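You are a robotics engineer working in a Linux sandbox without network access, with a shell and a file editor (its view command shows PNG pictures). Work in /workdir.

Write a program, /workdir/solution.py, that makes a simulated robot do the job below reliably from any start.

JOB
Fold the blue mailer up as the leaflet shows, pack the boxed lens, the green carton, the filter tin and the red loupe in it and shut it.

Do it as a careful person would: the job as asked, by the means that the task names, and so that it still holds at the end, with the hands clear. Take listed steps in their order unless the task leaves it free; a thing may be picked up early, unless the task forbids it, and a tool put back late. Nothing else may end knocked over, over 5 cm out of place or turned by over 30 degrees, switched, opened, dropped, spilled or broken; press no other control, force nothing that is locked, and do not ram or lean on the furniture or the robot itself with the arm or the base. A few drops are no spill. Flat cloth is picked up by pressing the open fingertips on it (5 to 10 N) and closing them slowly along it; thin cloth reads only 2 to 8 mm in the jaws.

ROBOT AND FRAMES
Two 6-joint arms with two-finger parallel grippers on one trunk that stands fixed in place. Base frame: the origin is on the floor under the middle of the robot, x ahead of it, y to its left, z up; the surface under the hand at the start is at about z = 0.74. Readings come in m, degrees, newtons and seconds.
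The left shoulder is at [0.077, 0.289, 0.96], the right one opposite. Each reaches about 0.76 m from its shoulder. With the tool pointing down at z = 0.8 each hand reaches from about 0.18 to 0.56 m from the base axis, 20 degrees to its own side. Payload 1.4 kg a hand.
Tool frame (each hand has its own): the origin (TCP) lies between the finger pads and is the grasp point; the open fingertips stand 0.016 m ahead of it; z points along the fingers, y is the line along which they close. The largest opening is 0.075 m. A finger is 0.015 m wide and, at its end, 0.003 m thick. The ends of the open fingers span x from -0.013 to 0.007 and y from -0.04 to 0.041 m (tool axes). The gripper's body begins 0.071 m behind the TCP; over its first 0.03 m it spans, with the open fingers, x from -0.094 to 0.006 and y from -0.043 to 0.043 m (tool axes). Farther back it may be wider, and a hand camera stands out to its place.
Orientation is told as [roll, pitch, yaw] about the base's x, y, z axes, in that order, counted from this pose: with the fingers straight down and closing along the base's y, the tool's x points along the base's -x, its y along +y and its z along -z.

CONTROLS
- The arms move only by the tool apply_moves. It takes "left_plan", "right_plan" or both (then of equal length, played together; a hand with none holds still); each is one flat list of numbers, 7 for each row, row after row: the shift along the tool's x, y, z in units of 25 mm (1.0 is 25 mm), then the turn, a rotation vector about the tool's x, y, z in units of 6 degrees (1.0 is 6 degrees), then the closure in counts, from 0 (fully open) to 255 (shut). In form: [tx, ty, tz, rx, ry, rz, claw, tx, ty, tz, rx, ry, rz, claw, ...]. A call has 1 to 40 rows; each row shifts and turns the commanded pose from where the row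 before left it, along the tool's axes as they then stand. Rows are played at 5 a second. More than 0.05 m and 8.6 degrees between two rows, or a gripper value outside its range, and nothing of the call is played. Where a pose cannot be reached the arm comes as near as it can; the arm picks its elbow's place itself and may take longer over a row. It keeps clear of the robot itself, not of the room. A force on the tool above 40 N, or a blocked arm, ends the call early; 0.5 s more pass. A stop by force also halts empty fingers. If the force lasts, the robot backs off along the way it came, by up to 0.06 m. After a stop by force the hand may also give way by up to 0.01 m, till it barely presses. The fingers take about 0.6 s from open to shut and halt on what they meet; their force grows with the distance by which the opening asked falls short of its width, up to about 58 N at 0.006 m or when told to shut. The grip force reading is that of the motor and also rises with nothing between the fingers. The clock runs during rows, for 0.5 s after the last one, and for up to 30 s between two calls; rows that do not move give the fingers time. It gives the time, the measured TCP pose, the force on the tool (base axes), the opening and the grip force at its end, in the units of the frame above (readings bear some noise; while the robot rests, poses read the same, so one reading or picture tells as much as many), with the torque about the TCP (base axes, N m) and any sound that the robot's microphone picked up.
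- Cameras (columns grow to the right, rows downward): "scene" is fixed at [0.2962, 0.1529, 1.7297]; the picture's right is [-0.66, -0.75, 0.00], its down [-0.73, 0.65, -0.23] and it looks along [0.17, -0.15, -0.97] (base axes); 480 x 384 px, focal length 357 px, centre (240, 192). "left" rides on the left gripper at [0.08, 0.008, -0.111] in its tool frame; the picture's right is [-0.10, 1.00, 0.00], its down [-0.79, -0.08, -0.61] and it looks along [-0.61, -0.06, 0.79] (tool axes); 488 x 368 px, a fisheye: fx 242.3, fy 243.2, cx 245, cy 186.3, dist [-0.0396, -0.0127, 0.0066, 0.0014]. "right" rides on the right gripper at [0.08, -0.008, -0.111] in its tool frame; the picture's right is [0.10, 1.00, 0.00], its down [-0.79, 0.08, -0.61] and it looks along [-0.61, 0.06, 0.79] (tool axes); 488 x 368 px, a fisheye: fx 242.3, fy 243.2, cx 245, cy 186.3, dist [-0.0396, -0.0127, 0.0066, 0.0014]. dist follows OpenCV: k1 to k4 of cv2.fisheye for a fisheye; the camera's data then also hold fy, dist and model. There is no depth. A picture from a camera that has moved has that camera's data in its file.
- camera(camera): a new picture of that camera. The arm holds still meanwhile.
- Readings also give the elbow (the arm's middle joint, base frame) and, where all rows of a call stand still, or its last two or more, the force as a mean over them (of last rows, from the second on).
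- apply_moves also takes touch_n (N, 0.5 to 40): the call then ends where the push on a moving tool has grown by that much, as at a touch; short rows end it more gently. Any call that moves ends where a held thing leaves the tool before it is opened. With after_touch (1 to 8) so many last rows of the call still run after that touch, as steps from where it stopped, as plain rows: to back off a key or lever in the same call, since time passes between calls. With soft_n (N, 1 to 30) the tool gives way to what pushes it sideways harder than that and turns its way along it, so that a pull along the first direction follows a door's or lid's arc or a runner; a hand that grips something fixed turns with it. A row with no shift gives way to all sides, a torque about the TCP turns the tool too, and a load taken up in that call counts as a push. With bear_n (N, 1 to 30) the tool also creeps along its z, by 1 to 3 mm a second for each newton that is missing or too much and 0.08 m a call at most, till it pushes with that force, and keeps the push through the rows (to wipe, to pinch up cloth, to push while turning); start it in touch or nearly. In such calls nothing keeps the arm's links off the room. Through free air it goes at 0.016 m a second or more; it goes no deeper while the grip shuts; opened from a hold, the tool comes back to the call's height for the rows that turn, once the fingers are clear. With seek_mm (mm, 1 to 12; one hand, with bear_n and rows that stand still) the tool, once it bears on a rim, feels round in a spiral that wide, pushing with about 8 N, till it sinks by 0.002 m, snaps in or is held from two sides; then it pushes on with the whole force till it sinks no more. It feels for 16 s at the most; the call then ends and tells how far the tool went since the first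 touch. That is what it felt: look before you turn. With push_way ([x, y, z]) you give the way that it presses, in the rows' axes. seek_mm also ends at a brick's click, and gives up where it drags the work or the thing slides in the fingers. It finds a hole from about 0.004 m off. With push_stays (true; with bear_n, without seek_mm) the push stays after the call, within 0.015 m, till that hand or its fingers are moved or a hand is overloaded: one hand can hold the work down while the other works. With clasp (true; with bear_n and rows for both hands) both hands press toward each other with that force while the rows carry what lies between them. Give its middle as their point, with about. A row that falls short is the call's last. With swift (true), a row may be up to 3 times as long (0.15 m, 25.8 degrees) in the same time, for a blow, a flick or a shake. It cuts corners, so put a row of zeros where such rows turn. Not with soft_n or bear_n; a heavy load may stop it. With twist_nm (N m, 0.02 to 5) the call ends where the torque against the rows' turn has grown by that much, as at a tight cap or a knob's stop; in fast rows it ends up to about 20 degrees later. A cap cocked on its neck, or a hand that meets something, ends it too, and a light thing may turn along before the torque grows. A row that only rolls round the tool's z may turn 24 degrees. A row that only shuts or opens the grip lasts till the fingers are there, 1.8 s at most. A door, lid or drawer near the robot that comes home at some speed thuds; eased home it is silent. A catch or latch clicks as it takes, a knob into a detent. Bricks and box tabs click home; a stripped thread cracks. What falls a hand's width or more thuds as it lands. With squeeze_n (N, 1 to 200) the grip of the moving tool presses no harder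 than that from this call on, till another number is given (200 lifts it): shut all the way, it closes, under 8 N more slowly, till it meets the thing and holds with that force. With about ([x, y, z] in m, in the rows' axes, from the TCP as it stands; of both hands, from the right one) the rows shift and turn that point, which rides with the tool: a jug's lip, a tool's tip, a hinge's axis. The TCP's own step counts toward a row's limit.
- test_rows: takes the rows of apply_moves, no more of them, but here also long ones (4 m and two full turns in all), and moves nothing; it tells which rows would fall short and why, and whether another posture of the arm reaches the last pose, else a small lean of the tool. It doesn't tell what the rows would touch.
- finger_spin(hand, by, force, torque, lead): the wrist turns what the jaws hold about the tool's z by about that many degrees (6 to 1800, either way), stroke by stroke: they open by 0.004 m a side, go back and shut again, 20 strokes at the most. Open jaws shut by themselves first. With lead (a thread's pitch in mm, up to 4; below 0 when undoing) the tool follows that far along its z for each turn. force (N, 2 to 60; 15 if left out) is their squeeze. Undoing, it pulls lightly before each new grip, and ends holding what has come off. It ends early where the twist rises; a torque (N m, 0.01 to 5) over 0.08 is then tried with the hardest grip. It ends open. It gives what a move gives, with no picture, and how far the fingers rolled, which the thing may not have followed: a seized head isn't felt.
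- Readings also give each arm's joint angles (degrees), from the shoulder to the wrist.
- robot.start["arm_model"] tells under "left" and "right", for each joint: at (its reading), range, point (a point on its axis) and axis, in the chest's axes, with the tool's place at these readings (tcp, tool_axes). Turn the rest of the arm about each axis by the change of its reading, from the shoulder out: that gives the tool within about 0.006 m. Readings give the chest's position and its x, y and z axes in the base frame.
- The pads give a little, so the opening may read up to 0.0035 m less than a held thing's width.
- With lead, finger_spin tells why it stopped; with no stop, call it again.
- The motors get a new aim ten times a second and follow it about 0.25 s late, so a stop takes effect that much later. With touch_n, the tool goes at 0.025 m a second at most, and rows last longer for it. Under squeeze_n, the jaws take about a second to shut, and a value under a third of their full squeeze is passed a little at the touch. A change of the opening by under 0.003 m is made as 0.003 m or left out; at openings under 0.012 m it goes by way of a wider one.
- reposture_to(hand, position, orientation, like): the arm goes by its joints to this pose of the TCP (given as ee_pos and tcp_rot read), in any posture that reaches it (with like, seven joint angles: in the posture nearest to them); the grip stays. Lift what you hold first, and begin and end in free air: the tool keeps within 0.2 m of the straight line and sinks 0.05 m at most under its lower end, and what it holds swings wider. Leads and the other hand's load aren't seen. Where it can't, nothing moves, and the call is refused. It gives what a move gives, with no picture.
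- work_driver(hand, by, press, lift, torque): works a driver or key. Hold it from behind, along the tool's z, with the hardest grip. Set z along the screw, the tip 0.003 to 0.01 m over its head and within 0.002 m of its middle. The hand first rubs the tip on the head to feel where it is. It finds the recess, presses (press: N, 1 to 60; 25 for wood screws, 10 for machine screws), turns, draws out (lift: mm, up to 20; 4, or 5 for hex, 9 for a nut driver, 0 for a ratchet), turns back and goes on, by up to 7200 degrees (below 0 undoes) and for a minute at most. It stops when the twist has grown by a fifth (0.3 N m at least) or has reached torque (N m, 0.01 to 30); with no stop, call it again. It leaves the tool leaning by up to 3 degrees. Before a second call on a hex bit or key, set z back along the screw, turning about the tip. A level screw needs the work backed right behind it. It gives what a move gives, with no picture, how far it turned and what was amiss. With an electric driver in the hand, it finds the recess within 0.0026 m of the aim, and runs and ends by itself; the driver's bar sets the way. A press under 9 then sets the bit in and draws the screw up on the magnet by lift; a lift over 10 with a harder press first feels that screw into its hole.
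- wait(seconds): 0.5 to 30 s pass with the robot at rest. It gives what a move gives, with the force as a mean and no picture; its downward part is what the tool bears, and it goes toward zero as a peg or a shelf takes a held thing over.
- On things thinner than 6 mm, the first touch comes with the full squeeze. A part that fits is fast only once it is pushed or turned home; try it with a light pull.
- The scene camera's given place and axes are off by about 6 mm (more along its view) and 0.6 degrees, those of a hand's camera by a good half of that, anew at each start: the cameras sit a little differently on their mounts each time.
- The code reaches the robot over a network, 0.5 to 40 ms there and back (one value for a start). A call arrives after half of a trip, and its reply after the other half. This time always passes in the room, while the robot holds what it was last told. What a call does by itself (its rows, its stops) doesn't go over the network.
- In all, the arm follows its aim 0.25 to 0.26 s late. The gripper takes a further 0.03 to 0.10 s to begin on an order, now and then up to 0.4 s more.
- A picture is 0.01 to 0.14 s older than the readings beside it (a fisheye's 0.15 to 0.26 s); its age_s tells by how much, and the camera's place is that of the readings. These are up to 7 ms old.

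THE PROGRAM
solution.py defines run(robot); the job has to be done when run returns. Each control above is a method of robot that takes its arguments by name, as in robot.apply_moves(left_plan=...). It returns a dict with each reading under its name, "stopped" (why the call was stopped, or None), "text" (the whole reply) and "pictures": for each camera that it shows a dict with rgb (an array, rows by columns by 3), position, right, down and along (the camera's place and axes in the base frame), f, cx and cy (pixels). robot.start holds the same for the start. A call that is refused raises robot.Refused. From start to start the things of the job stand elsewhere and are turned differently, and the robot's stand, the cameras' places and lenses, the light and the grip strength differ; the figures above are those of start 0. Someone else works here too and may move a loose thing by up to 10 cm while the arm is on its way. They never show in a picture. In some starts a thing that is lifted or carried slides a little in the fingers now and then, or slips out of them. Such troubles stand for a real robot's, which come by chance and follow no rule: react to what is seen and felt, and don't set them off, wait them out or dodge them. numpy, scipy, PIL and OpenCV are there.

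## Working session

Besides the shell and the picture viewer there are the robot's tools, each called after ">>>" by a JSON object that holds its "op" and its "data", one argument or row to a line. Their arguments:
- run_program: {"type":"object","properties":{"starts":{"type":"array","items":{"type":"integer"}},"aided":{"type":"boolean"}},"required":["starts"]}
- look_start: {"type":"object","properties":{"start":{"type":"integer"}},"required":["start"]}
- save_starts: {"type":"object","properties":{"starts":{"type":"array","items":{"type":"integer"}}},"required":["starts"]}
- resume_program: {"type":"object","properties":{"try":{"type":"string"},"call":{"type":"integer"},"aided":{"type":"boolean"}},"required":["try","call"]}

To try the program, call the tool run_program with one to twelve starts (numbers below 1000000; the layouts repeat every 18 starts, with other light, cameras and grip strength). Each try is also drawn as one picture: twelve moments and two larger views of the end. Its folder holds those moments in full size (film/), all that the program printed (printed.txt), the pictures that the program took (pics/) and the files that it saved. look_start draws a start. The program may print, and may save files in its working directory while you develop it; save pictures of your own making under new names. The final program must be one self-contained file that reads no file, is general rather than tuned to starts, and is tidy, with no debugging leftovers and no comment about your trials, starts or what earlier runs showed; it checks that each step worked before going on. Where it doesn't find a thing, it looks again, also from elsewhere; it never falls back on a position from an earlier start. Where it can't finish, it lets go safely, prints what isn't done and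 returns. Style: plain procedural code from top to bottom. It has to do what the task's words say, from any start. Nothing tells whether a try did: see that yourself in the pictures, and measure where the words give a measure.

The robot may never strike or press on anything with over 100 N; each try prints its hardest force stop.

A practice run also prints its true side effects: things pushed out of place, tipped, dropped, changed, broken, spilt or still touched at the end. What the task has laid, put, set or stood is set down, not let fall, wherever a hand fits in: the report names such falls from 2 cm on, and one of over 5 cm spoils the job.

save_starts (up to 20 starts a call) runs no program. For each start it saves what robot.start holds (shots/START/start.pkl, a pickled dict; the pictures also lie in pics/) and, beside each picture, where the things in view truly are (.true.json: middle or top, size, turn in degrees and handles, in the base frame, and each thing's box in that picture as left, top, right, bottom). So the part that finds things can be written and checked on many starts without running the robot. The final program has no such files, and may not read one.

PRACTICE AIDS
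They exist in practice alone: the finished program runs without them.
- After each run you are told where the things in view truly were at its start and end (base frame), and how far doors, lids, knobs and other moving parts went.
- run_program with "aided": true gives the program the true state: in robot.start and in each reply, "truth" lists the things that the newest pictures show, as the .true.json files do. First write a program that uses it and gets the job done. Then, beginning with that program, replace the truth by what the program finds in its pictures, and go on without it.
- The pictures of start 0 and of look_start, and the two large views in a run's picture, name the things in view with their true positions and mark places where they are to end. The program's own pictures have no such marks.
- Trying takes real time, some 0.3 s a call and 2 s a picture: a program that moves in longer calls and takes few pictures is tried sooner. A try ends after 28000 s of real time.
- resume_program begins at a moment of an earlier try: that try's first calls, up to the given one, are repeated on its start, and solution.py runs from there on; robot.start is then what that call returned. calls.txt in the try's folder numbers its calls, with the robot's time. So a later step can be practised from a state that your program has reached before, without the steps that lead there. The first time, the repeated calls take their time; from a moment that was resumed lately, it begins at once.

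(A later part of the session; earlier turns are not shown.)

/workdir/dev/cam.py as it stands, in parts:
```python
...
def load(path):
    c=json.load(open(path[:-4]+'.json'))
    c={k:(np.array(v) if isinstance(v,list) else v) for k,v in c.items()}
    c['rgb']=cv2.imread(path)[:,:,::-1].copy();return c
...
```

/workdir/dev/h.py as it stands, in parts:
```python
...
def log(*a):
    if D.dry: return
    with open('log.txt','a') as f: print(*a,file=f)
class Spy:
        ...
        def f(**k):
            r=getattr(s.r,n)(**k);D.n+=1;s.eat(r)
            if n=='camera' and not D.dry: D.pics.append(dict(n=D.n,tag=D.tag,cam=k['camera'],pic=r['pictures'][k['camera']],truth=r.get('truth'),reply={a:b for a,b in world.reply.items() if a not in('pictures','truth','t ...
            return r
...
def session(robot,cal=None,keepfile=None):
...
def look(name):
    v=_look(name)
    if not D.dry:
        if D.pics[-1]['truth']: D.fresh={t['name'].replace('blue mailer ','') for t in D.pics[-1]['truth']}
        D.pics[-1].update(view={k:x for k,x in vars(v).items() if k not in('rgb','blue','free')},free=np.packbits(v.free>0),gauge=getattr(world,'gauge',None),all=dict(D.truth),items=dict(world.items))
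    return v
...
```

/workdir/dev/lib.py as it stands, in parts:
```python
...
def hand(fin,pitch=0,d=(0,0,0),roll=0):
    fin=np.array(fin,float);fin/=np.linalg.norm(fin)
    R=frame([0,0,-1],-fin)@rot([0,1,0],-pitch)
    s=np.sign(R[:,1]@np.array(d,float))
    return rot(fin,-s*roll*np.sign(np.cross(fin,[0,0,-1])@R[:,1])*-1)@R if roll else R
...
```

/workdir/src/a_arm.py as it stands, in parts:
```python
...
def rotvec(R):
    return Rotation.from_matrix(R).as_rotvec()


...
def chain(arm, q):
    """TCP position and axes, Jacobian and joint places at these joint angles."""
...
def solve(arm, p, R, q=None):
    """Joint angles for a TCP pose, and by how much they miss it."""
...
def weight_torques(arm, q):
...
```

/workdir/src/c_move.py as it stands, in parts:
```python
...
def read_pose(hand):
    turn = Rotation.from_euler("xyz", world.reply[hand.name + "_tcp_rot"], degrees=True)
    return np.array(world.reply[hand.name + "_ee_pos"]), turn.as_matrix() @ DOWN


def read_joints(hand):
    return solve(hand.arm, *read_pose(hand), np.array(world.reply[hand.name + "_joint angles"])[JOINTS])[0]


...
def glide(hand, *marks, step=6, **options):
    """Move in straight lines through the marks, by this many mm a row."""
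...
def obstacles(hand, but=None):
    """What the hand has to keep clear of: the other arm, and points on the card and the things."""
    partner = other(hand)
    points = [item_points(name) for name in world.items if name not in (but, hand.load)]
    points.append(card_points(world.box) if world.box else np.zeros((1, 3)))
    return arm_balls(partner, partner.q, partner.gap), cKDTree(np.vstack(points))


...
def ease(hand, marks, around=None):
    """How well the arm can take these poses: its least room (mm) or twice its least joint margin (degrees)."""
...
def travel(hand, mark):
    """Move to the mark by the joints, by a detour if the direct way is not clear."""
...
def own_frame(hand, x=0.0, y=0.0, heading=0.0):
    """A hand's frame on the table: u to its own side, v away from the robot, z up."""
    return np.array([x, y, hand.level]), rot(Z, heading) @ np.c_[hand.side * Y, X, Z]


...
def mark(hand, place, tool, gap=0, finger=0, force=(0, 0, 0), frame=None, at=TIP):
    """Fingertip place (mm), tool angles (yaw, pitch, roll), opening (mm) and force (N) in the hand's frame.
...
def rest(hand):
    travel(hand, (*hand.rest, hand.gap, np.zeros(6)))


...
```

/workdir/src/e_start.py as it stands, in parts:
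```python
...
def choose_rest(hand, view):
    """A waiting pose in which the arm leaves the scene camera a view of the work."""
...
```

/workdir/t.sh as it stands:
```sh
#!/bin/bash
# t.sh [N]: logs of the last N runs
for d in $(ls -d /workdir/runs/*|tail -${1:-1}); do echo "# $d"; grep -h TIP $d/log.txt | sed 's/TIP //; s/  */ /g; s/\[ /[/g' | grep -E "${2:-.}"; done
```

>>> {"op": "run_program", "data": {
  "starts": [0,1,4,7,14],
  "aided": true
}}

```text
start 0: the program ran to its end; ended at 536 s after 261 calls; force stops 0; side effects: mailer lid is still touched; picture: runs/094_start0/film.png
truly, at the start (base frame, m): blue mailer middle [0.554, -0.024, 0.741], turned 78.0 degrees; boxed lens middle [0.384, 0.222, 0.753], turned -65.0 degrees; blue mailer inside top [0.55, -0.023, 0.743], turned 78.0 degrees; green carton middle [0.519, 0.338, 0.751], turned 26.0 degrees; filter tin middle [0.403, -0.342, 0.75], turned 164.0 degrees; red loupe middle [0.544, -0.312, 0.754], turned -17.0 degrees; blue mailer right lid wing middle [0.402, 0.113, 0.741], turned to 0.0 degrees (shut 90.0, open 0.0); blue mailer tuck flap middle [0.302, 0.028, 0.741], turned to -0.0 degrees (shut 90.0, open 0.0); blue mailer lid middle [0.383, 0.011, 0.741], turned to -0.0 degrees (shut 90.0, open 0.0); blue mailer right back ear middle [0.492, 0.107, 0.741], turned to 0.0 degrees (shut 90.0, open 0.0); blue mailer left lid wing middle [0.361, -0.09, 0.741], turned to 0.0 degrees (shut 90.0, open 0.0); blue mailer back wall middle [0.467, -0.006, 0.741], turned to -0.0 degrees (shut 90.0, open 0.0); blue mailer left back ear middle [0.446, -0.12, 0.741], turned to 0.0 degrees (shut 90.0, open 0.0); blue mailer right outer wall middle [0.578, 0.096, 0.741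], turned to -0.0 degrees (shut 90.0, open 0.0); blue mailer right wall top middle [0.585, 0.128, 0.741], turned to 0.0 degrees (shut 90.0, open 0.0); blue mailer right inner wall middle [0.591, 0.159, 0.741], turned to 0.0 degrees (shut 90.0, open 0.0)
truly, at the end (base frame, m): blue mailer middle [0.381, -0.044, 0.742], turned -14.0 degrees; boxed lens middle [0.392, 0.395, 0.753], turned -32.0 degrees; green carton middle [0.519, 0.338, 0.751], turned 26.0 degrees; filter tin middle [0.368, -0.412, 0.75], turned -37.0 degrees; red loupe middle [0.552, -0.414, 0.754], turned 40.0 degrees; blue mailer lid middle [0.422, 0.125, 0.741], turned to 0.0 degrees (shut 90.0, open 0.0); blue mailer tuck flap middle [0.442, 0.206, 0.744], turned to 6.7 degrees (shut 90.0, open 0.0); blue mailer back wall middle [0.402, 0.041, 0.742], turned to -0.0 degrees (shut 90.0, open 0.0); blue mailer left lid wing middle [0.322, 0.151, 0.742], turned to 0.1 degrees (shut 90.0, open 0.0); blue mailer right lid wing middle [0.523, 0.102, 0.742], turned to 0.8 degrees (shut 90.0, open 0.0); blue mailer left back ear middle [0.289, 0.067, 0.742], turned to 0.1 degrees (shut 90.0, open 0.0); blue mailer right back ear middle [0.515, 0.013, 0.742], turned to 1.3 degrees (shut 90.0, open 0.0); blue mailer left outer wall middle [0.262, -0.016, 0.742], turned to 0.2 degrees (shut 90.0, open 0.0); blue mailer right outer wall middle [0.501, -0.073, 0.742], turned to 0.7 degrees (shut 90.0, open 0.0); blue mailer left wall top middle [0.231, -0.008, 0.742], turned to -0.4 degrees (shut 90.0, open 0.0); blue mailer right wall top middle [0.532, -0.081, 0.742], turned to 0.7 degrees (shut 90.0, open 0.0)
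truly, parts that move: blue mailer right lid wing turns from 90 (shut) to 0 (open) degrees: 0 at the start, 0 to 0.8 on the way, 0.8 at the end; blue mailer tuck flap turns from 90 (shut) to 0 (open) degrees: -0 at the start, -0 to 23 on the way, 6.7 at the end; blue mailer lid turns from 90 (shut) to 0 (open) degrees: -0 at the start, -0 to -0 on the way, 0 at the end; blue mailer right back ear turns from 90 (shut) to 0 (open) degrees: 0 at the start, 0 to 1.3 on the way, 1.3 at the end; blue mailer left lid wing turns from 90 (shut) to 0 (open) degrees: 0 at the start, 0 to 0.1 on the way, 0.1 at the end; blue mailer back wall turns from 90 (shut) to 0 (open) degrees: -0 at the start, -0.1 to -0 on the way, -0 at the end; blue mailer left back ear turns from 90 (shut) to 0 (open) degrees: 0 at the start, 0 to 0.1 on the way, 0.1 at the end; blue mailer right outer wall turns from 90 (shut) to 0 (open) degrees: -0 at the start, -0 to 0.7 on the way, 0.7 at the end

start 1: the program ran to its end; ended at 311 s after 174 calls; force stops 0; side effects: none; picture: runs/094_start1/film.png
truly, at the start (base frame, m): blue mailer middle [0.426, 0.044, 0.741], turned 145.0 degrees; boxed lens middle [0.304, 0.465, 0.753], turned 174.0 degrees; blue mailer inside top [0.424, 0.041, 0.743], turned 145.0 degrees; green carton middle [0.387, 0.293, 0.751], turned -65.0 degrees; filter tin middle [0.238, -0.251, 0.75], turned 77.0 degrees; red loupe middle [0.368, -0.317, 0.754], turned 46.0 degrees; blue mailer right lid wing middle [0.24, -0.039, 0.741], turned to 0.0 degrees (shut 90.0, open 0.0); blue mailer lid middle [0.325, -0.098, 0.741], turned to -0.0 degrees (shut 90.0, open 0.0); blue mailer right back ear middle [0.281, 0.041, 0.741], turned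 to 0.0 degrees (shut 90.0, open 0.0); blue mailer right wall top middle [0.3, 0.134, 0.741], turned to 0.0 degrees (shut 90.0, open 0.0); blue mailer right inner wall middle [0.274, 0.152, 0.741], turned to 0.0 degrees (shut 90.0, open 0.0); blue mailer tuck flap middle [0.277, -0.165, 0.741], turned to -0.0 degrees (shut 90.0, open 0.0); blue mailer right outer wall middle [0.326, 0.115, 0.741], turned to -0.0 degrees (shut 90.0, open 0.0); blue mailer back wall middle [0.375, -0.028, 0.741], turned to -0.0 degrees (shut 90.0, open 0.0); blue mailer right front ear middle [0.382, 0.182, 0.741], turned to -0.0 degrees (shut 90.0, open 0.0); blue mailer left lid wing middle [0.408, -0.159, 0.741], turned to 0.0 degrees (shut 90.0, open 0.0)
truly, at the end (base frame, m): blue mailer middle [0.426, 0.044, 0.742], turned 145.0 degrees; boxed lens middle [0.304, 0.465, 0.753], turned 174.0 degrees; blue mailer inside top [0.423, 0.041, 0.743], turned 145.0 degrees; green carton middle [0.387, 0.293, 0.751], turned -65.0 degrees; filter tin middle [0.216, -0.32, 0.75], turned 76.0 degrees; red loupe middle [0.382, -0.406, 0.754], turned 154.0 degrees; blue mailer tuck flap middle [0.276, -0.165, 0.742], turned to 0.0 degrees (shut 90.0, open 0.0); blue mailer right front ear middle [0.382, 0.182, 0.742], turned to 0.0 degrees (shut 90.0, open 0.0); blue mailer lid middle [0.324, -0.098, 0.742], turned to 0.0 degrees (shut 90.0, open 0.0); blue mailer left lid wing middle [0.408, -0.159, 0.741], turned to -0.0 degrees (shut 90.0, open 0.0); blue mailer right inner wall middle [0.274, 0.153, 0.742], turned to -0.0 degrees (shut 90.0, open 0.0); blue mailer right wall top middle [0.3, 0.134, 0.742], turned to -0.0 degrees (shut 90.0, open 0.0); blue mailer right lid wing middle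 [0.24, -0.039, 0.742], turned to 0.0 degrees (shut 90.0, open 0.0); blue mailer right outer wall middle [0.326, 0.115, 0.742], turned to 0.0 degrees (shut 90.0, open 0.0); blue mailer front wall middle [0.477, 0.116, 0.742], turned to -0.0 degrees (shut 90.0, open 0.0); blue mailer back wall middle [0.375, -0.028, 0.742], turned to -0.0 degrees (shut 90.0, open 0.0)
truly, parts that move: blue mailer right lid wing turns from 90 (shut) to 0 (open) degrees: 0 at the start, 0 to 0 on the way, 0 at the end; blue mailer lid turns from 90 (shut) to 0 (open) degrees: -0 at the start, -0 to -0 on the way, 0 at the end; blue mailer right back ear turns from 90 (shut) to 0 (open) degrees: 0 at the start, 0 to 0 on the way, 0 at the end; blue mailer right wall top turns from 90 (shut) to 0 (open) degrees: 0 at the start, 0 to 0 on the way, -0 at the end; blue mailer right inner wall turns from 90 (shut) to 0 (open) degrees: 0 at the start, 0 to 0 on the way, -0 at the end; blue mailer tuck flap turns from 90 (shut) to 0 (open) degrees: -0 at the start, -0 to -0 on the way, 0 at the end; blue mailer right outer wall turns from 90 (shut) to 0 (open) degrees: -0 at the start, -0 to -0 on the way, 0 at the end; blue mailer back wall turns from 90 (shut) to 0 (open) degrees: -0 at the start, -0 to -0 on the way, -0 at the end

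start 4: the program ran to its end; ended at 598 s after 289 calls; force stops 0; side effects: mailer is still touched; picture: runs/094_start4/film.png
truly, at the start (base frame, m): blue mailer middle [0.368, 0.029, 0.741], turned -2.0 degrees; boxed lens middle [0.557, 0.261, 0.753], turned -4.0 degrees; blue mailer inside top [0.368, 0.033, 0.743], turned -2.0 degrees; green carton middle [0.381, 0.359, 0.751], turned -169.0 degrees; filter tin middle [0.271, -0.317, 0.75], turned -48.0 degrees; red loupe middle [0.526, -0.381, 0.754], turned -46.0 degrees; blue mailer lid middle [0.374, 0.204, 0.741], turned to -0.0 degrees (shut 90.0, open 0.0); blue mailer back wall middle [0.371, 0.117, 0.741], turned to -0.0 degrees (shut 90.0, open 0.0); blue mailer left lid wing middle [0.271, 0.209, 0.741], turned to 0.0 degrees (shut 90.0, open 0.0); blue mailer front wall middle [0.364, -0.058, 0.741], turned to 0.0 degrees (shut 90.0, open 0.0); blue mailer left back ear middle [0.255, 0.12, 0.741], turned to 0.0 degrees (shut 90.0, open 0.0); blue mailer tuck flap middle [0.377, 0.286, 0.741], turned to -0.0 degrees (shut 90.0, open 0.0); blue mailer right lid wing middle [0.478, 0.201, 0.741], turned to 0.0 degrees (shut 90.0, open 0.0); blue mailer right back ear middle [0.487, 0.111, 0.741], turned to 0.0 degrees (shut 90.0, open 0.0); blue mailer right front ear middle [0.48, -0.062, 0.741], turned to -0.0 degrees (shut 90.0, open 0.0); blue mailer left front ear middle [0.248, -0.053, 0.741], turned to -0.0 degrees (shut 90.0, open 0.0)
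truly, at the end (base frame, m): blue mailer middle [0.427, 0.036, 0.742], turned -24.0 degrees; boxed lens middle [0.554, 0.414, 0.753], turned 61.0 degrees; blue mailer inside top [0.429, 0.04, 0.743], turned -24.0 degrees; green carton middle [0.377, 0.41, 0.751], turned -28.0 degrees; filter tin middle [0.408, -0.395, 0.75], turned -127.0 degrees; red loupe middle [0.526, -0.381, 0.754], turned -46.0 degrees; blue mailer left front ear middle [0.288, 0.01, 0.759], turned to -0.2 degrees (shut 90.0, open 0.0); blue mailer front wall middle [0.394, -0.038, 0.759], turned to 38.3 degrees (shut 90.0, open 0.0); blue mailer left outer wall middle [0.316, 0.086, 0.742], turned to 0.1 degrees (shut 90.0, open 0.0); blue mailer left wall top middle [0.286, 0.1, 0.742], turned to 0.0 degrees (shut 90.0, open 0.0); blue mailer left inner wall middle [0.257, 0.113, 0.742], turned to -0.0 degrees (shut 90.0, open 0.0); blue mailer back wall middle [0.454, 0.096, 0.77], turned to 77.0 degrees (shut 90.0, open 0.0); blue mailer left back ear middle [0.354, 0.151, 0.766], turned to -22.4 degrees (shut 90.0, open 0.0); blue mailer left lid wing middle [0.369, 0.158, 0.855], turned to -0.9 degrees (shut 90.0, open 0.0); blue mailer right front ear middle [0.5, -0.085, 0.759], turned to 0.8 degrees (shut 90.0, open 0.0); blue mailer lid middle [0.463, 0.115, 0.854], turned to -1.6 degrees (shut 90.0, open 0.0)
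truly, parts that move: blue mailer lid turns from 90 (shut) to 0 (open) degrees: -0 at the start, -15.1 to 11.8 on the way, -1.6 at the end; blue mailer back wall turns from 90 (shut) to 0 (open) degrees: -0 at the start, -0 to 153.7 on the way, 77 at the end; blue mailer left lid wing turns from 90 (shut) to 0 (open) degrees: 0 at the start, -0.9 to 0.3 on the way, -0.9 at the end; blue mailer front wall turns from 90 (shut) to 0 (open) degrees: 0 at the start, 0 to 83.2 on the way, 38.3 at the end; blue mailer left back ear turns from 90 (shut) to 0 (open) degrees: 0 at the start, -42 to 0 on the way, -22.4 at the end; blue mailer tuck flap turns from 90 (shut) to 0 (open) degrees: -0 at the start, -0 to 172 on the way, 74.9 at the end; blue mailer right lid wing turns from 90 (shut) to 0 (open) degrees: 0 at the start, 0 to 1.3 on the way, 1.2 at the end; blue mailer right back ear turns from 90 (shut) to 0 (open) degrees: 0 at the start, -42 to 1.3 on the way, -26.8 at the end

start 7: the program ran to its end; ended at 845 s after 391 calls; force stops 1, the hardest at 84 N; side effects: mailer right front ear is still touched; mailer lid is still touched; mailer left dust is still touched; mailer right back ear is still touched; mailer right inner is still touched; picture: runs/094_start7/film.png
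truly, at the start (base frame, m): blue mailer middle [0.346, -0.045, 0.741], turned -90.0 degrees; boxed lens middle [0.488, 0.225, 0.753], turned 117.0 degrees; blue mailer inside top [0.35, -0.045, 0.743], turned -90.0 degrees; green carton middle [0.392, 0.282, 0.751], turned 154.0 degrees; filter tin middle [0.4, -0.363, 0.75], turned -111.0 degrees; red loupe middle [0.481, -0.302, 0.754], turned 150.0 degrees; blue mailer right inner wall middle [0.345, -0.232, 0.741], turned to 0.0 degrees (shut 90.0, open 0.0); blue mailer right wall top middle [0.345, -0.2, 0.741], turned to 0.0 degrees (shut 90.0, open 0.0); blue mailer right outer wall middle [0.346, -0.168, 0.741], turned to -0.0 degrees (shut 90.0, open 0.0); blue mailer right back ear middle [0.432, -0.162, 0.741], turned to 0.0 degrees (shut 90.0, open 0.0); blue mailer right front ear middle [0.259, -0.161, 0.741], turned to -0.0 degrees (shut 90.0, open 0.0); blue mailer right lid wing middle [0.521, -0.149, 0.741], turned to 0.0 degrees (shut 90.0, open 0.0); blue mailer left front ear middle [0.26, 0.071, 0.741], turned to -0.0 degrees (shut 90.0, open 0.0); blue mailer left outer wall middle [0.347, 0.077, 0.741], turned to -0.0 degrees (shut 90.0, open 0.0); blue mailer left wall top middle [0.347, 0.11, 0.741], turned to 0.0 degrees (shut 90.0, open 0.0); blue mailer back wall middle [0.434, -0.046, 0.741], turned to -0.0 degrees (shut 90.0, open 0.0)
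truly, at the end (base frame, m): blue mailer middle [0.405, -0.002, 0.742], turned -88.0 degrees; boxed lens middle [0.443, 0.406, 0.753], turned -120.0 degrees; blue mailer inside top [0.409, -0.002, 0.744], turned -88.0 degrees; green carton middle [0.565, 0.408, 0.751], turned -149.0 degrees; filter tin middle [0.4, -0.363, 0.75], turned -111.0 degrees; red loupe middle [0.522, -0.396, 0.754], turned -150.0 degrees; blue mailer left lid wing middle [0.459, 0.103, 0.859], turned to -0.8 degrees (shut 90.0, open 0.0); blue mailer right front ear middle [0.371, -0.091, 0.772], turned to 94.5 degrees (shut 90.0, open 0.0); blue mailer right back ear middle [0.441, -0.089, 0.77], turned to 95.6 degrees (shut 90.0, open 0.0); blue mailer right inner wall middle [0.409, -0.125, 0.757], turned to 60.7 degrees (shut 90.0, open 0.0); blue mailer right outer wall middle [0.409, -0.125, 0.742], turned to 0.1 degrees (shut 90.0, open 0.0); blue mailer right wall top middle [0.41, -0.153, 0.746], turned to 102.6 degrees (shut 90.0, open 0.0); blue mailer lid middle [0.462, -0.001, 0.858], turned to 0.8 degrees (shut 90.0, open 0.0); blue mailer left back ear middle [0.435, 0.093, 0.77], turned to 80.2 degrees (shut 90.0, open 0.0); blue mailer front wall middle [0.342, -0.004, 0.77], turned to 82.9 degrees (shut 90.0, open 0.0); blue mailer back wall middle [0.464, 0.0, 0.772], turned to 90.3 degrees (shut 90.0, open 0.0)
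truly, parts that move: blue mailer right inner wall turns from 90 (shut) to 0 (open) degrees: 0 at the start, 0 to 75.1 on the way, 60.7 at the end; blue mailer right wall top turns from 90 (shut) to 0 (open) degrees: 0 at the start, 0 to 152.9 on the way, 102.6 at the end; blue mailer right outer wall turns from 90 (shut) to 0 (open) degrees: -0 at the start, -0 to 15.4 on the way, 0.1 at the end; blue mailer right back ear turns from 90 (shut) to 0 (open) degrees: 0 at the start, -32.7 to 136.6 on the way, 95.6 at the end; blue mailer right front ear turns from 90 (shut) to 0 (open) degrees: -0 at the start, -61.5 to 151.8 on the way, 94.5 at the end; blue mailer right lid wing turns from 90 (shut) to 0 (open) degrees: 0 at the start, 0 to 0.1 on the way, 0.1 at the end; blue mailer left front ear turns from 90 (shut) to 0 (open) degrees: -0 at the start, -61.5 to 164.3 on the way, 82.9 at the end; blue mailer left outer wall turns from 90 (shut) to 0 (open) degrees: -0 at the start, -0 to 7.7 on the way, 0.4 at the end

start 14: the program ran to its end; ended at 760 s after 343 calls; force stops 0; side effects: none; picture: runs/094_start14/film.png
truly, at the start (base frame, m): blue mailer middle [0.432, -0.122, 0.741], turned 0.0 degrees; boxed lens middle [0.39, 0.236, 0.753], turned -85.0 degrees; blue mailer inside top [0.432, -0.118, 0.743], turned 0.0 degrees; green carton middle [0.289, 0.302, 0.751], turned -104.0 degrees; filter tin middle [0.349, -0.301, 0.75], turned 94.0 degrees; red loupe middle [0.322, -0.437, 0.754], turned 65.0 degrees; blue mailer left lid wing middle [0.328, 0.054, 0.741], turned to 0.0 degrees (shut 90.0, open 0.0); blue mailer left back ear middle [0.316, -0.035, 0.741], turned to 0.0 degrees (shut 90.0, open 0.0);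 blue mailer left front ear middle [0.316, -0.209, 0.741], turned to -0.0 degrees (shut 90.0, open 0.0); blue mailer left wall top middle [0.277, -0.122, 0.741], turned to -0.0 degrees (shut 90.0, open 0.0); blue mailer left outer wall middle [0.309, -0.122, 0.741], turned to -0.0 degrees (shut 90.0, open 0.0); blue mailer left inner wall middle [0.245, -0.122, 0.741], turned to -0.0 degrees (shut 90.0, open 0.0); blue mailer lid middle [0.432, 0.053, 0.741], turned to -0.0 degrees (shut 90.0, open 0.0); blue mailer back wall middle [0.432, -0.034, 0.741], turned to -0.0 degrees (shut 90.0, open 0.0); blue mailer tuck flap middle [0.431, 0.135, 0.741], turned to -0.0 degrees (shut 90.0, open 0.0); blue mailer front wall middle [0.432, -0.21, 0.741], turned to 0.0 degrees (shut 90.0, open 0.0)
truly, at the end (base frame, m): blue mailer middle [0.395, 0.002, 0.742], turned -92.0 degrees; boxed lens middle [0.463, 0.388, 0.753], turned 58.0 degrees; blue mailer inside top [0.399, 0.002, 0.743], turned -92.0 degrees; green carton middle [0.582, 0.382, 0.751], turned -152.0 degrees; filter tin middle [0.503, -0.413, 0.75], turned 144.0 degrees; red loupe middle [0.322, -0.437, 0.754], turned 65.0 degrees; blue mailer left inner wall middle [0.402, 0.189, 0.743], turned to 1.5 degrees (shut 90.0, open 0.0); blue mailer right inner wall middle [0.388, -0.181, 0.763], turned to 6.6 degrees (shut 90.0, open 0.0); blue mailer left wall top middle [0.4, 0.157, 0.742], turned to 1.1 degrees (shut 90.0, open 0.0); blue mailer right wall top middle [0.389, -0.152, 0.751], turned to 7.4 degrees (shut 90.0, open 0.0); blue mailer left front ear middle [0.362, 0.101, 0.771], turned to 73.3 degrees (shut 90.0, open 0.0); blue mailer left outer wall middle [0.399, 0.125, 0.742], turned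 to 0.0 degrees (shut 90.0, open 0.0); blue mailer right outer wall middle [0.39, -0.12, 0.746], turned to 8.3 degrees (shut 90.0, open 0.0); blue mailer right front ear middle [0.356, -0.089, 0.771], turned to 85.2 degrees (shut 90.0, open 0.0); blue mailer left back ear middle [0.486, 0.115, 0.742], turned to 0.4 degrees (shut 90.0, open 0.0); blue mailer right back ear middle [0.477, -0.117, 0.742], turned to 0.6 degrees (shut 90.0, open 0.0)
truly, parts that move: blue mailer left lid wing turns from 90 (shut) to 0 (open) degrees: 0 at the start, 0 to 0.4 on the way, 0.4 at the end; blue mailer left back ear turns from 90 (shut) to 0 (open) degrees: 0 at the start, 0 to 0.4 on the way, 0.4 at the end; blue mailer left front ear turns from 90 (shut) to 0 (open) degrees: -0 at the start, -49.9 to 144.4 on the way, 73.3 at the end; blue mailer left wall top turns from 90 (shut) to 0 (open) degrees: -0 at the start, -0 to 15.5 on the way, 1.1 at the end; blue mailer left outer wall turns from 90 (shut) to 0 (open) degrees: -0 at the start, -0 to 2.5 on the way, 0 at the end; blue mailer left inner wall turns from 90 (shut) to 0 (open) degrees: -0 at the start, -0 to 15.5 on the way, 1.5 at the end; blue mailer lid turns from 90 (shut) to 0 (open) degrees: -0 at the start, -0.1 to 0.1 on the way, -0 at the end; blue mailer back wall turns from 90 (shut) to 0 (open) degrees: -0 at the start, -0.2 to 0.1 on the way, -0 at the end
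```

```bash
cd /workdir; ./t.sh 5 "keep|FAIL|retry|click" | cut -c1-300 | sed 's/== keep //; s/call //' | awk '/^#|FAIL/{printf "\n%s\n",$0;next}{printf "%s| ",$0}'
```

```text
# /workdir/runs/094_start0
cal 148 X=553 Y=-23 yaw=78| clear 193 | station 239 | crack 253 | 
FAIL Trouble the left arm fell short of a pose | send:104 < send:83 < glide:117 < crack:33 < fold_double:66 < fold_tuck:110 < tuck:30 < step:131 | l:[216. 4. 39.] F[-0.3, 0.6, -0.5] q[13. 48. 81. 50. 72. -0.] r:[-156. -5. 1.] F[-3.7, -10.3, 24.6] q[42. 55. 83. 9. 67. -25.] tuck=7

# /workdir/runs/094_start1
cal 148 X=426 Y=44 yaw=145| 
FAIL Trouble the right arm fell short of a pose | send:104 < send:83 < glide:117 < pick:32 < park:73 < clear_table:6 < step:131 | l:[191. -279. 170.] F[-0.6, -0.6, -1.1] q[-13. -3. 118. 51. 93. -2.] r:[422. 41. 88.] F[0.7, -0.1, 0.9] q[6. -12. 148. 48. 90. -69.] 

# /workdir/runs/094_start14
cal 148 X=432 Y=-122| clear 193 | station 213 | crack 228 | tuck 249 tuck=40| back 270 | front 284 | turn 291 front=84| earsL 304 | crackL 317 front=85 outerL=0 topL=1 innerL=2| earsR 330 | crackR 343 front=85 outerR=8 topR=7 innerR=7| 
FAIL Trouble a pose is out of the left arm's reach | travel:191 < hold_lid:216 < side:19 < <lambda>:34 < step:131 | l:[360. -95. 165.] F[0.9, 0.4, -0.3] q[-14. -3. 118. 52. 88. -1.] r:[379. -88. 171.] F[0.4, 0.7, 0.2] q[-16. -1. 118. 56. 91. -1.] 

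# /workdir/runs/094_start4
cal 148 X=367 Y=29 yaw=-2| clear 182 | retry a pose is out of the right arm's reach| station 207 | crack 222 | tuck 243 | back 264 | front 278 | turn 285 back=76 bearL=-22 X=427 Y=36 yaw=-24| 
FAIL Trouble a pose is out of the left arm's reach | travel:191 < fold_back_ear:194 < ears:11 < <lambda>:34 < step:131 | l:[250. -266. 174.] F[0.8, 0.0, 0.3] q[-19. -1. 117. 58. 87. 2.] r:[51. -65. 4.] F[1.6, 2.3, 7.5] q[45. 32. 120. -10. 75. -17.] 

# /workdir/runs/094_start7
cal 148 X=346 Y=-45 yaw=-90| clear 182 | retry a pose is out of the left arm's reach| station 232 | crack 247 front=19| tuck 268 | back 289 | front 303 | turn 310 front=85| earsL 323 | crackL 336 front=85 outerL=-0 topL=2 innerL=13| earsR 349 | crackR 362 front=85 topR=1 innerR=3| sideR 376 | 
FAIL Trouble the right arm was stopped: stopped in row 1 (right hand): the force on the tool passed its limit at 84 N (the readings are from after the stop); the commanded pose is now the measured one | send:101 < send:83 < glide:117 < lock_side:260 < lock:22 < <lambda>:34 < step:131 | l:[64. 59. 97
```

```bash
cd /workdir; cat > l.sh <<'E'
#!/bin/bash
# l.sh RUN_startN FROM TO
grep -h TIP /workdir/runs/$1*/log.txt | sed 's/TIP //; s/  */ /g; s/\[ /[/g' | sed -n "/keep $2/,/keep ${3:-NONE}/p" | cut -c1-${4:-170}
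E
chmod +x l.sh; for s in 0 1 14 4 7; do grep -h -E "TIP (level|cal|gauge)" runs/094_start$s/log.txt | cut -c5-100| tr '\n' '|'; echo; done; ./l.sh 094_start0 station; echo; ./l.sh 094_start14 station back; echo; ./l.sh 094_start4 back turn
```

```text
cal 0.56 [20, 16] [0.004 0.006 1.121] [-1.9  0.7 -0.1 -0.5 -1.4 -1.3] [ 1.5  0.4  0.1 -4.7  0.4 |level [1.1 0.3 0. ] [0.25 0.66 0.34 0.44 0.47 0.33]|level [-0.1  0.3  0.3] [0.26 0.69 0.62 0.43 0.5  0.42]|gauge 8.0 11.8 yaw 1.43 far 0.690|
cal 0.51 [20, 20] [-0.011  0.017  1.849] [-2.8  0.5 -0.7  3.4 -3.1  0.9] [ 1.2 -0.1  0.2 -3.2 -0|level [-0.8  0.3 -1.9] [0.25 0.57 0.41 0.37 0.43 0.43]|level [ 0.8 -0.1  1.1] [0.27 0.73 0.55 0.44 0.43 0.38]|gauge -4.9 6.3 yaw 1.73 far 0.635|
cal 0.52 [20, 20] [-0.024  0.005  1.282] [-1.3  0.8 -0.4  1.9  1.3  0.5] [ 1.3  1.   0.1 -3.2 -0|level [-1.  -1.7 -0.7] [0.27 0.67 0.54 0.47 0.39 0.32]|level [0.2 0.3 1.1] [0.2  0.6  0.47 0.42 0.48 0.39]|gauge 2.0 13.2 yaw 1.49 far 0.725|
cal 0.53 [19, 20] [-0.009 -0.011 -1.905] [ 2.8 -0.7  0.1 -3.5  2.6 -3. ] [-1.7  0.2  0.2  2.   1|level [-1.5 -1.1 -2.2] [0.23 0.65 0.41 0.33 0.4  0.41]|level [-1.  -1.3 -1.9] [0.25 0.75 0.45 0.29 0.49 0.43]|gauge -0.5 -10.1 yaw -2.24 far 0.660|
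cal 0.56 [20, 20] [-0.01  -0.008 -1.081] [ 1.6 -0.1 -0.  -1.7  0.5 -1.5] [-1.2  0.7 -0.1  2.4 -0|level [-1.5 -1.2 -1.1] [0.22 0.62 0.5  0.52 0.45 0.3 ]|level [-0.5  0.5 -1. ] [0.24 0.68 0.47 0.31 0.51 0.4 ]|gauge -6.3 -3.8 yaw -1.41 far 0.635|
== keep station call 239 
245 r 1.5 [47 38 47] F [0 0 -1] g57 o23 
246 r crack [30 39 60] F [-1 1 0] g57 o22 
== keep crack call 253 
259 l 1.5 [279 3 22] F [11 1 -1] g58 o27 tuck=23
FAIL Trouble the left arm fell short of a pose | send:104 < send:83 < glide:117 < crack:33 < fold_double:66 < fold_tuck:110 < tuck:30 < step:131 | l:[216. 4. 39.] F[-0.3,

== keep station call 213 
219 r 1.5 [117 28 19] F [12 1 -2] g58 o22 front=17
220 r 3 [116 27 22] F [11 -1 -2] g58 o23 front=20
221 r crack [30 37 56] F [0 0 1] g57 o23 front=8
== keep crack call 228 
234 l 1.5 [278 0 16] F [11 0 -2] g58 o23 tuck=14
235 l 3 [277 -1 20] F [10 -1 -2] g58 o22 tuck=19
236 l crack [275 -1 24] F [12 0 1] g58 o22 tuck=24
240 l (36, 135) [235 0 7] F [7 1 2] g0 o22 tuck=69
241 l (35, 178) [231 -2 -1] F [8 -2 23] g0 o22 tuck=77
242 l (45, 60) [269 -2 32] F [0 -1 0] g0 o22 tuck=45
== keep tuck call 249 tuck=40
255 l lifted [181 -3 125] F [1 -1 0] g0 o21 tuck=30
258 l rest [273 -1 19] F [-1 0 2] g0 o21 tuck=18
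259 l (140, 42) [171 -1 94] F [0 0 1] g0 o20 tuck=30
260 l (43, 126) [34 -7 29] F [2 -1 0] g0 o20 
261 l (143, 14) [41 -16 3] F [3 -2 9] g0 o20 
265 l (165, 24) [39 -19 0] F [10 -2 28] g0 o1 
266 l (54, 60) [98 -1 42] F [-1 0 0] g0 o1 
== keep back call 270 

== keep back call 264 
269 r (43, 135) [44 45 17] F [8 1 2] g0 o22 front=83 X=400 Y=-2 yaw=2
270 r (165, 24) [44 32 -3] F [13 0 30] g0 o22 front=76
271 r (54, 60) [87 40 48] F [0 0 0] g0 o24 front=44
== keep front call 278 
282 l carried [42 -71 28] F [0 0 0] g0 o1 front=38 back=82 X=430 Y=24 yaw=-21
== keep turn call 285 back=76 bearL=-22 X=427 Y=36 yaw=-24
```

```bash
cd /workdir; ./l.sh 094_start7 turn | head -48; ./l.sh 094_start14 turn crackR; ./l.sh 094_start1/ cal | tail -4
```

```text
== keep turn call 310 front=85
314 r front [35 -59 17] F [1 -2 14] g2 o1 front=91 X=400
317 l ear [56 48 13] F [1 -1 0] g0 o13 back=74 bearL=159
318 l left [151 -9 89] F [0 1 0] g0 o14 bearL=81
321 l ear [61 -37 16] F [3 3 -1] g0 o14 fearL=164
322 l left [150 -10 88] F [0 0 -1] g0 o13 fearL=84
== keep earsL call 323 
324 r front [33 -62 16] F [3 0 20] g2 o1 
328 l 1.5 [208 -36 31] F [10 -1 2] g57 o20 topL=15 innerL=16
329 l crack [185 -37 41] F [4 0 1] g57 o20 outerL=8 innerL=33
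== keep crackL call 336 front=85 outerL=-0 topL=2 innerL=13
340 l front [33 -60 23] F [1 -2 13] g2 o0 front=90 X=398
343 r ear [66 48 5] F [3 -5 4] g0 o15 back=42 bearR=137
344 r left [156 -7 83] F [0 0 -2] g0 o14 back=64 bearR=68
347 r ear [61 -40 11] F [1 3 -1] g0 o15 fearR=152 X=400
348 r left [155 -8 82] F [-1 -1 -1] g0 o14 fearR=78
== keep earsR call 349 
350 l front [30 -60 23] F [3 -1 18] g2 o1 
354 r 1.5 [213 -32 24] F [10 -1 2] g58 o20 topR=10 innerR=11
355 r crack [208 -31 35] F [8 1 2] g57 o20 topR=15 innerR=17
== keep crackR call 362 front=85 topR=1 innerR=3
365 l lid [66 60 98] F [1 0 5] g2 o0 back=90
367 r low [235 -7 2] F [4 -2 6] g0 o5 
368 r under [215 -2 2] F [7 -3 5] g0 o4 
369 r (106, 12) [214 -2 13] F [3 1 0] g0 o5 outerR=2 topR=4 innerR=6 X=402
370 r (96, 22) [206 -2 26] F [9 -2 0] g0 o7 outerR=1 topR=13 innerR=15 Y=1
371 r (82, 34) [172 5 45] F [3 0 -2] g0 o6 lid=2 outerR=10 topR=27 innerR=26
372 r (73, 48) [149 4 56] F [2 1 -1] g9 o5 back=87 lid=4 outerR=15 topR=56 yaw=-88
373 r (71, 66) [122 2 73] F [2 1 0] g36 o4 outerR=5 topR=72 innerR=17
374 r (71, 80) [105 1 77] F [1 1 0] g55 o6 outerR=3
375 r (71, 88) [96 1 77] F [2 0 0] g55 o6 outerR=7 topR=77 innerR=19
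== keep sideR call 376 
377 r (92, 73) [78 -7 75] F [2 0 0] g55 o5 lid=3 outerR=10 topR=101 innerR=21
378 r (89, 73) [73 -11 71] F [3 0 1] g55 o5 outerR=7 topR=110
379 r (83, 69) [75 -15 54] F [1 1 2] g52 o5 back=89 fearR=80 bearR=80 outerR=1 topR=124
380 r (78, 61) [80 -16 40] F [0 -1 4] g44 o6 fearR=91 bearR=91 topR=137
381 r (75, 65) [83 -8 43] F [0 -2 1] g42 o6 fearR=87 bearR=87 topR=134 innerR=18
382 r (60, 63) [69 2 46] F [1 -2 1] g44 o5 fearR=89 bearR=89 topR=136
383 r (56, 48) [64 1 29] F [2 -2 5] g44 o5 fearR=96 bearR=96 topR=144
384 r (58, 38) [66 2 20] F [1 0 3] g41 o6 fearR=99 bearR=100 topR=147
385 r (63, 29) [70 3 13] F [-1 -2 6] g35 o6 fearR=105 bearR=107 topR=153
386 r (69, 22) [76 3 11] F [-1 -7 13] g30 o6 topR=150 innerR=23
387 r (76, 18) [80 4 12] F [0 -10 16] g24 o5 front=84 fearR=102 bearR=102 topR=138 innerR=36
388 r (15, 18, 3) [105 5 13] F [1 -10 15] g20 o5 fearR=98 bearR=98 topR=124 innerR=51
389 r (15, 0, 3) [95 7 12] F [2 -10 13] g2 o5 fearR=92 bearR=92 topR=103 innerR=75 X=404
390 r (13, 0, 22) [92 5 5] F [1 -13 29] g2 o5 topR=105 innerR=73
FAIL Trouble the right arm was stopped: stopped in row 1 (right hand): the force on the tool passed its limit at 84 N (the readings are from after the stop); the commande
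== keep turn call 291 front=84
295 r front [32 -62 21] F [1 -2 12] g2 o1 front=91 X=394
298 l ear [65 56 14] F [0 0 0] g0 o13 
299 l left [161 -10 83] F [0 0 0] g0 o13 
302 l ear [66 -41 13] F [1 2 -1] g0 o12 fearL=144
303 l left [161 -9 85] F [-1 0 -1] g0 o13 fearL=73
== keep earsL call 304 
305 r front [29 -61 21] F [4 -1 19] g2 o1 
309 l 1.5 [211 -30 25] F [8 0 0] g58 o19 outerL=2 topL=9 innerL=9
310 l crack [206 -30 36] F [7 1 0] g58 o19 topL=16 innerL=16
== keep crackL call 317 front=85 outerL=0 topL=1 innerL=2
321 l front [42 -60 17] F [0 -1 11] g2 o1 front=90
324 r ear [54 51 18] F [0 -1 1] g0 o12 
325 r left [150 -10 89] F [0 1 -1] g0 o13 
328 r ear [57 -43 17] F [2 2 0] g0 o13 fearR=167
329 r left [151 -9 91] F [0 2 -1] g0 o13 fearR=85
== keep earsR call 330 
331 l front [39 -62 17] F [3 -1 20] g2 o1 
335 r 1.5 [182 -35 33] F [2 0 0] g57 o20 outerR=10 topR=22 innerR=21
336 r crack [168 -33 42] F [0 -1 -2] g57 o20 outerR=25 topR=18 innerR=16
== keep crackR call 343 front=85 outerR=8 topR=7 innerR=7grep: /workdir/runs/094_start1/*/log.txt: No such file or directory
```

```bash
cd /workdir
cat > solution.py <<'E'
exec(open('/workdir/dev/seq.py').read())
def run(robot):
    global send
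    rec=[];s0=send
    def s1(hand,path,**k):
        s0(hand,path,**k)
        rec.append((hand.name,solve(hand.arm,*hand.sent,hand.q)[0],read_joints(hand),hand.trail.copy(),weight_torques(hand.arm,hand.q),hand.q.copy(),world.reply[hand.name+'_force'],world.reply[hand.name+'_ft_torque']))
    send=s1
    with session(robot) as (L,R):
        v=look('scene')
        for h in (L,R): choose_rest(h,v);rest(h)
        ch=np.random.default_rng(0)
        for h in (L,R):
            n=0
            while n<30:
                m=mark(h,ch.uniform((0,320,90),(220,480,150)),ch.uniform((-30,-15,-30),(110,65,60)),0,frame=own_frame(h))
                if ease(h,[m],obstacles(h))>25: travel(h,m);glide(h,m);n+=1
            rest(h)
    pickle.dump(rec,open('rec.pkl','wb'))
E
echo
```

```text
(no output)
```

>>> {"op": "run_program", "data": {
  "starts": [14]
}}

```text
start 14: the program ran to its end; ended at 276 s after 125 calls; force stops 0; side effects: none; picture: runs/095_start14/film.png
truly, at the start (base frame, m): blue mailer middle [0.432, -0.122, 0.741], turned 0.0 degrees; boxed lens middle [0.39, 0.236, 0.753], turned -85.0 degrees; blue mailer inside top [0.432, -0.118, 0.743], turned 0.0 degrees; green carton middle [0.289, 0.302, 0.751], turned -104.0 degrees; filter tin middle [0.349, -0.301, 0.75], turned 94.0 degrees; red loupe middle [0.322, -0.437, 0.754], turned 65.0 degrees; blue mailer left lid wing middle [0.328, 0.054, 0.741], turned to 0.0 degrees (shut 90.0, open 0.0); blue mailer left back ear middle [0.316, -0.035, 0.741], turned to 0.0 degrees (shut 90.0, open 0.0); blue mailer left front ear middle [0.316, -0.209, 0.741], turned to -0.0 degrees (shut 90.0, open 0.0); blue mailer left wall top middle [0.277, -0.122, 0.741], turned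 to -0.0 degrees (shut 90.0, open 0.0); blue mailer left outer wall middle [0.309, -0.122, 0.741], turned to -0.0 degrees (shut 90.0, open 0.0); blue mailer left inner wall middle [0.245, -0.122, 0.741], turned to -0.0 degrees (shut 90.0, open 0.0); blue mailer lid middle [0.432, 0.053, 0.741], turned to -0.0 degrees (shut 90.0, open 0.0); blue mailer back wall middle [0.432, -0.034, 0.741], turned to -0.0 degrees (shut 90.0, open 0.0); blue mailer tuck flap middle [0.431, 0.135, 0.741], turned to -0.0 degrees (shut 90.0, open 0.0); blue mailer front wall middle [0.432, -0.21, 0.741], turned to 0.0 degrees (shut 90.0, open 0.0)
truly, at the end (base frame, m): blue mailer middle [0.432, -0.122, 0.741], turned 0.0 degrees; boxed lens middle [0.39, 0.236, 0.753], turned -85.0 degrees; blue mailer inside top [0.432, -0.118, 0.743], turned 0.0 degrees; green carton middle [0.289, 0.302, 0.751], turned -104.0 degrees; filter tin middle [0.349, -0.301, 0.75], turned 94.0 degrees; red loupe middle [0.322, -0.437, 0.754], turned 65.0 degrees; blue mailer left front ear middle [0.316, -0.209, 0.741], turned to -0.0 degrees (shut 90.0, open 0.0); blue mailer front wall middle [0.432, -0.21, 0.741], turned to 0.0 degrees (shut 90.0, open 0.0); blue mailer left outer wall middle [0.309, -0.122, 0.741], turned to -0.0 degrees (shut 90.0, open 0.0); blue mailer left wall top middle [0.277, -0.122, 0.741], turned to -0.0 degrees (shut 90.0, open 0.0); blue mailer left inner wall middle [0.245, -0.122, 0.741], turned to -0.0 degrees (shut 90.0, open 0.0); blue mailer tuck flap middle [0.431, 0.135, 0.741], turned to -0.0 degrees (shut 90.0, open 0.0); blue mailer right front ear middle [0.548, -0.208, 0.741], turned to -0.0 degrees (shut 90.0, open 0.0); blue mailer left lid wing middle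 [0.328, 0.054, 0.741], turned to 0.0 degrees (shut 90.0, open 0.0); blue mailer left back ear middle [0.316, -0.035, 0.741], turned to 0.0 degrees (shut 90.0, open 0.0); blue mailer lid middle [0.432, 0.053, 0.741], turned to -0.0 degrees (shut 90.0, open 0.0)
truly, parts that move: blue mailer left lid wing turns from 90 (shut) to 0 (open) degrees: 0 at the start, 0 to 0 on the way, 0 at the end; blue mailer left back ear turns from 90 (shut) to 0 (open) degrees: 0 at the start, 0 to 0 on the way, 0 at the end; blue mailer left front ear turns from 90 (shut) to 0 (open) degrees: -0 at the start, -0 to -0 on the way, -0 at the end; blue mailer left wall top turns from 90 (shut) to 0 (open) degrees: -0 at the start, -0 to -0 on the way, -0 at the end; blue mailer left outer wall turns from 90 (shut) to 0 (open) degrees: -0 at the start, -0 to -0 on the way, -0 at the end; blue mailer left inner wall turns from 90 (shut) to 0 (open) degrees: -0 at the start, -0 to -0 on the way, -0 at the end; blue mailer lid turns from 90 (shut) to 0 (open) degrees: -0 at the start, -0 to -0 on the way, -0 at the end; blue mailer back wall turns from 90 (shut) to 0 (open) degrees: -0 at the start, -0 to -0 on the way, -0 at the end
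```

```bash
cd /workdir; cat > /tmp/t.py <<'E'
import pickle,numpy as np,glob
np.set_printoptions(suppress=True,precision=2,linewidth=200)
rec=pickle.load(open(sorted(glob.glob('/workdir/runs/*/rec.pkl'))[-1],'rb'))
for name in('left','right'):
    r=[x for x in rec if x[0]==name][2:-1:2];lag=np.array([x[1]-x[2] for x in r]);tr=np.array([x[3] for x in r]);w=np.array([x[4] for x in r])
    print(name,len(r))
    for j in range(6):
        A=np.c_[tr[:,j],w[:,j],np.ones(len(r))];c=np.linalg.lstsq(A,lag[:,j],rcond=None)[0];A2=A[:,:2];c2=np.linalg.lstsq(A2,lag[:,j],rcond=None)[0]
        print(j,c,'res %.2f'%(lag[:,j]-A@c).std(),c2,'res %.2f'%np.sqrt(((lag[:,j]-A2@c2)**2).mean()),'w',w[:,j].min().round(2),w[:,j].max().round(2))
E
python3 /tmp/t.py; cat runs/095*/log.txt | tail -3
```

```text
left 30
0 [0.24 0.   0.08] res 0.12 [0.24 0.  ] res 0.14 w 0.0 0.0
1 [ 0.65  0.02 -0.13] res 0.14 [ 0.67 -0.  ] res 0.14 w 2.78 9.22
2 [ 0.51 -0.32  1.12] res 0.25 [ 0.54 -0.04] res 0.26 w 3.49 4.56
3 [0.42 0.01 0.08] res 0.28 [0.44 0.11] res 0.28 w 0.01 1.16
4 [ 0.39 -0.33  0.09] res 0.14 [ 0.41 -0.09] res 0.17 w -0.32 0.32
5 [ 0.29 -2.43  0.16] res 0.19 [ 0.3  -5.03] res 0.25 w -0.03 0.01
right 30
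0 [0.23 0.   0.03] res 0.10 [0.23 0.  ] res 0.11 w 0.0 0.0
1 [ 0.64  0.05 -0.41] res 0.18 [ 0.68 -0.02] res 0.20 w 4.01 9.05
2 [ 0.61 -0.18  0.58] res 0.22 [ 0.61 -0.03] res 0.23 w 3.05 4.47
3 [ 0.51 -0.    0.07] res 0.28 [0.53 0.11] res 0.28 w -0.37 1.16
4 [ 0.53 -0.39 -0.02] res 0.13 [ 0.52 -0.44] res 0.13 w -0.22 0.33
5 [ 0.44  2.88 -0.  ] res 0.16 [0.44 3.03] res 0.16 w -0.03 0.01cat: 'runs/095*/log.txt': No such file or directory
```

```bash
cd /workdir; cat > /tmp/t.py <<'E'
exec(open('/workdir/dev/h.py').read())
for run in ('094_start14','094_start7','094_start0','094_start4'):
    P={p['n']:p for p in pickle.load(open(f'/workdir/runs/{run}/pics.pkl','rb'))}
    ks=sorted((pickle.load(open(f,'rb'))|{'f':f.split('keep_')[1][:-4]} for f in glob.glob(f'/workdir/runs/{run}/keep_*.pkl')),key=lambda k:k['n'])
    out=[]
    for k in ks:
        world.reply=P[k['n']]['reply'];o=k['f']
        for h in k['w']['hands'].values():
            if h.force.any(): o+=' -';continue
            p,R=chain(h.arm,h.q)[:2];p2,R2=read_pose(h);o+=' %.0f/%.1f'%(np.linalg.norm(p-p2)*1e3,np.degrees(np.linalg.norm(rotvec(R.T@R2))))
        out.append(o)
    print(run,' | '.join(out))
E
python3 /tmp/t.py; sed -n '208,232p' runs/094_start14/calls.txt | tr '\n' ';'
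```

```text
094_start14 cal 2/0.1 2/0.2 | clear 2/0.3 2/0.3 | station 5/0.4 0/0.9 | crack 2/0.2 0/0.2 | tuck 15/0.9 1/0.0 | back 15/0.9 1/0.3 | front 14/0.7 1/0.3 | turn 14/0.8 2/0.4 | earsL 12/0.5 - | crackL 15/0.6 2/0.5 | earsR - 1/0.3 | crackR 13/0.8 1/0.4
094_start7 cal 1/0.4 2/0.5 | clear 2/0.5 2/0.6 | station 4/0.2 2/0.5 | crack 2/0.3 3/0.4 | tuck 1/0.2 9/0.7 | back 3/0.3 9/0.5 | front 3/0.3 10/0.6 | turn 4/0.3 10/0.5 | earsL 2/0.3 - | crackL 4/0.2 10/0.3 | earsR - 10/0.4 | crackR 2/0.6 9/0.2 | sideR - -
094_start0 cal 3/0.2 3/0.2 | clear 2/0.4 4/0.7 | station 3/0.6 3/0.5 | crack 3/0.4 2/0.2
094_start4 cal 2/0.3 1/0.3 | clear 2/0.3 1/0.1 | station 2/0.3 2/0.4 | crack 5/0.4 1/0.2 | tuck 4/0.2 3/0.4 | back 2/0.3 1/0.3 | front 3/0.3 4/0.7 | turn 3/0.3 4/0.6
208 401.5 s apply_moves;209 402.6 s apply_moves;210 404.0 s apply_moves;211 407.9 s apply_moves;212 408.0 s camera;213 408.4 s camera;214 412.4 s apply_moves;215 415.4 s apply_moves;216 418.5 s apply_moves;217 419.9 s apply_moves;218 424.0 s apply_moves;219 425.2 s apply_moves;220 425.9 s apply_moves;221 428.1 s apply_moves;222 430.6 s apply_moves;223 431.5 s apply_moves;224 434.5 s apply_moves;225 436.5 s apply_moves;226 437.6 s apply_moves;227 441.7 s apply_moves;228 441.7 s camera;229 446.5 s apply_moves;230 449.7 s apply_moves;231 453.4 s apply_moves;232 454.8 s apply_moves;
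```

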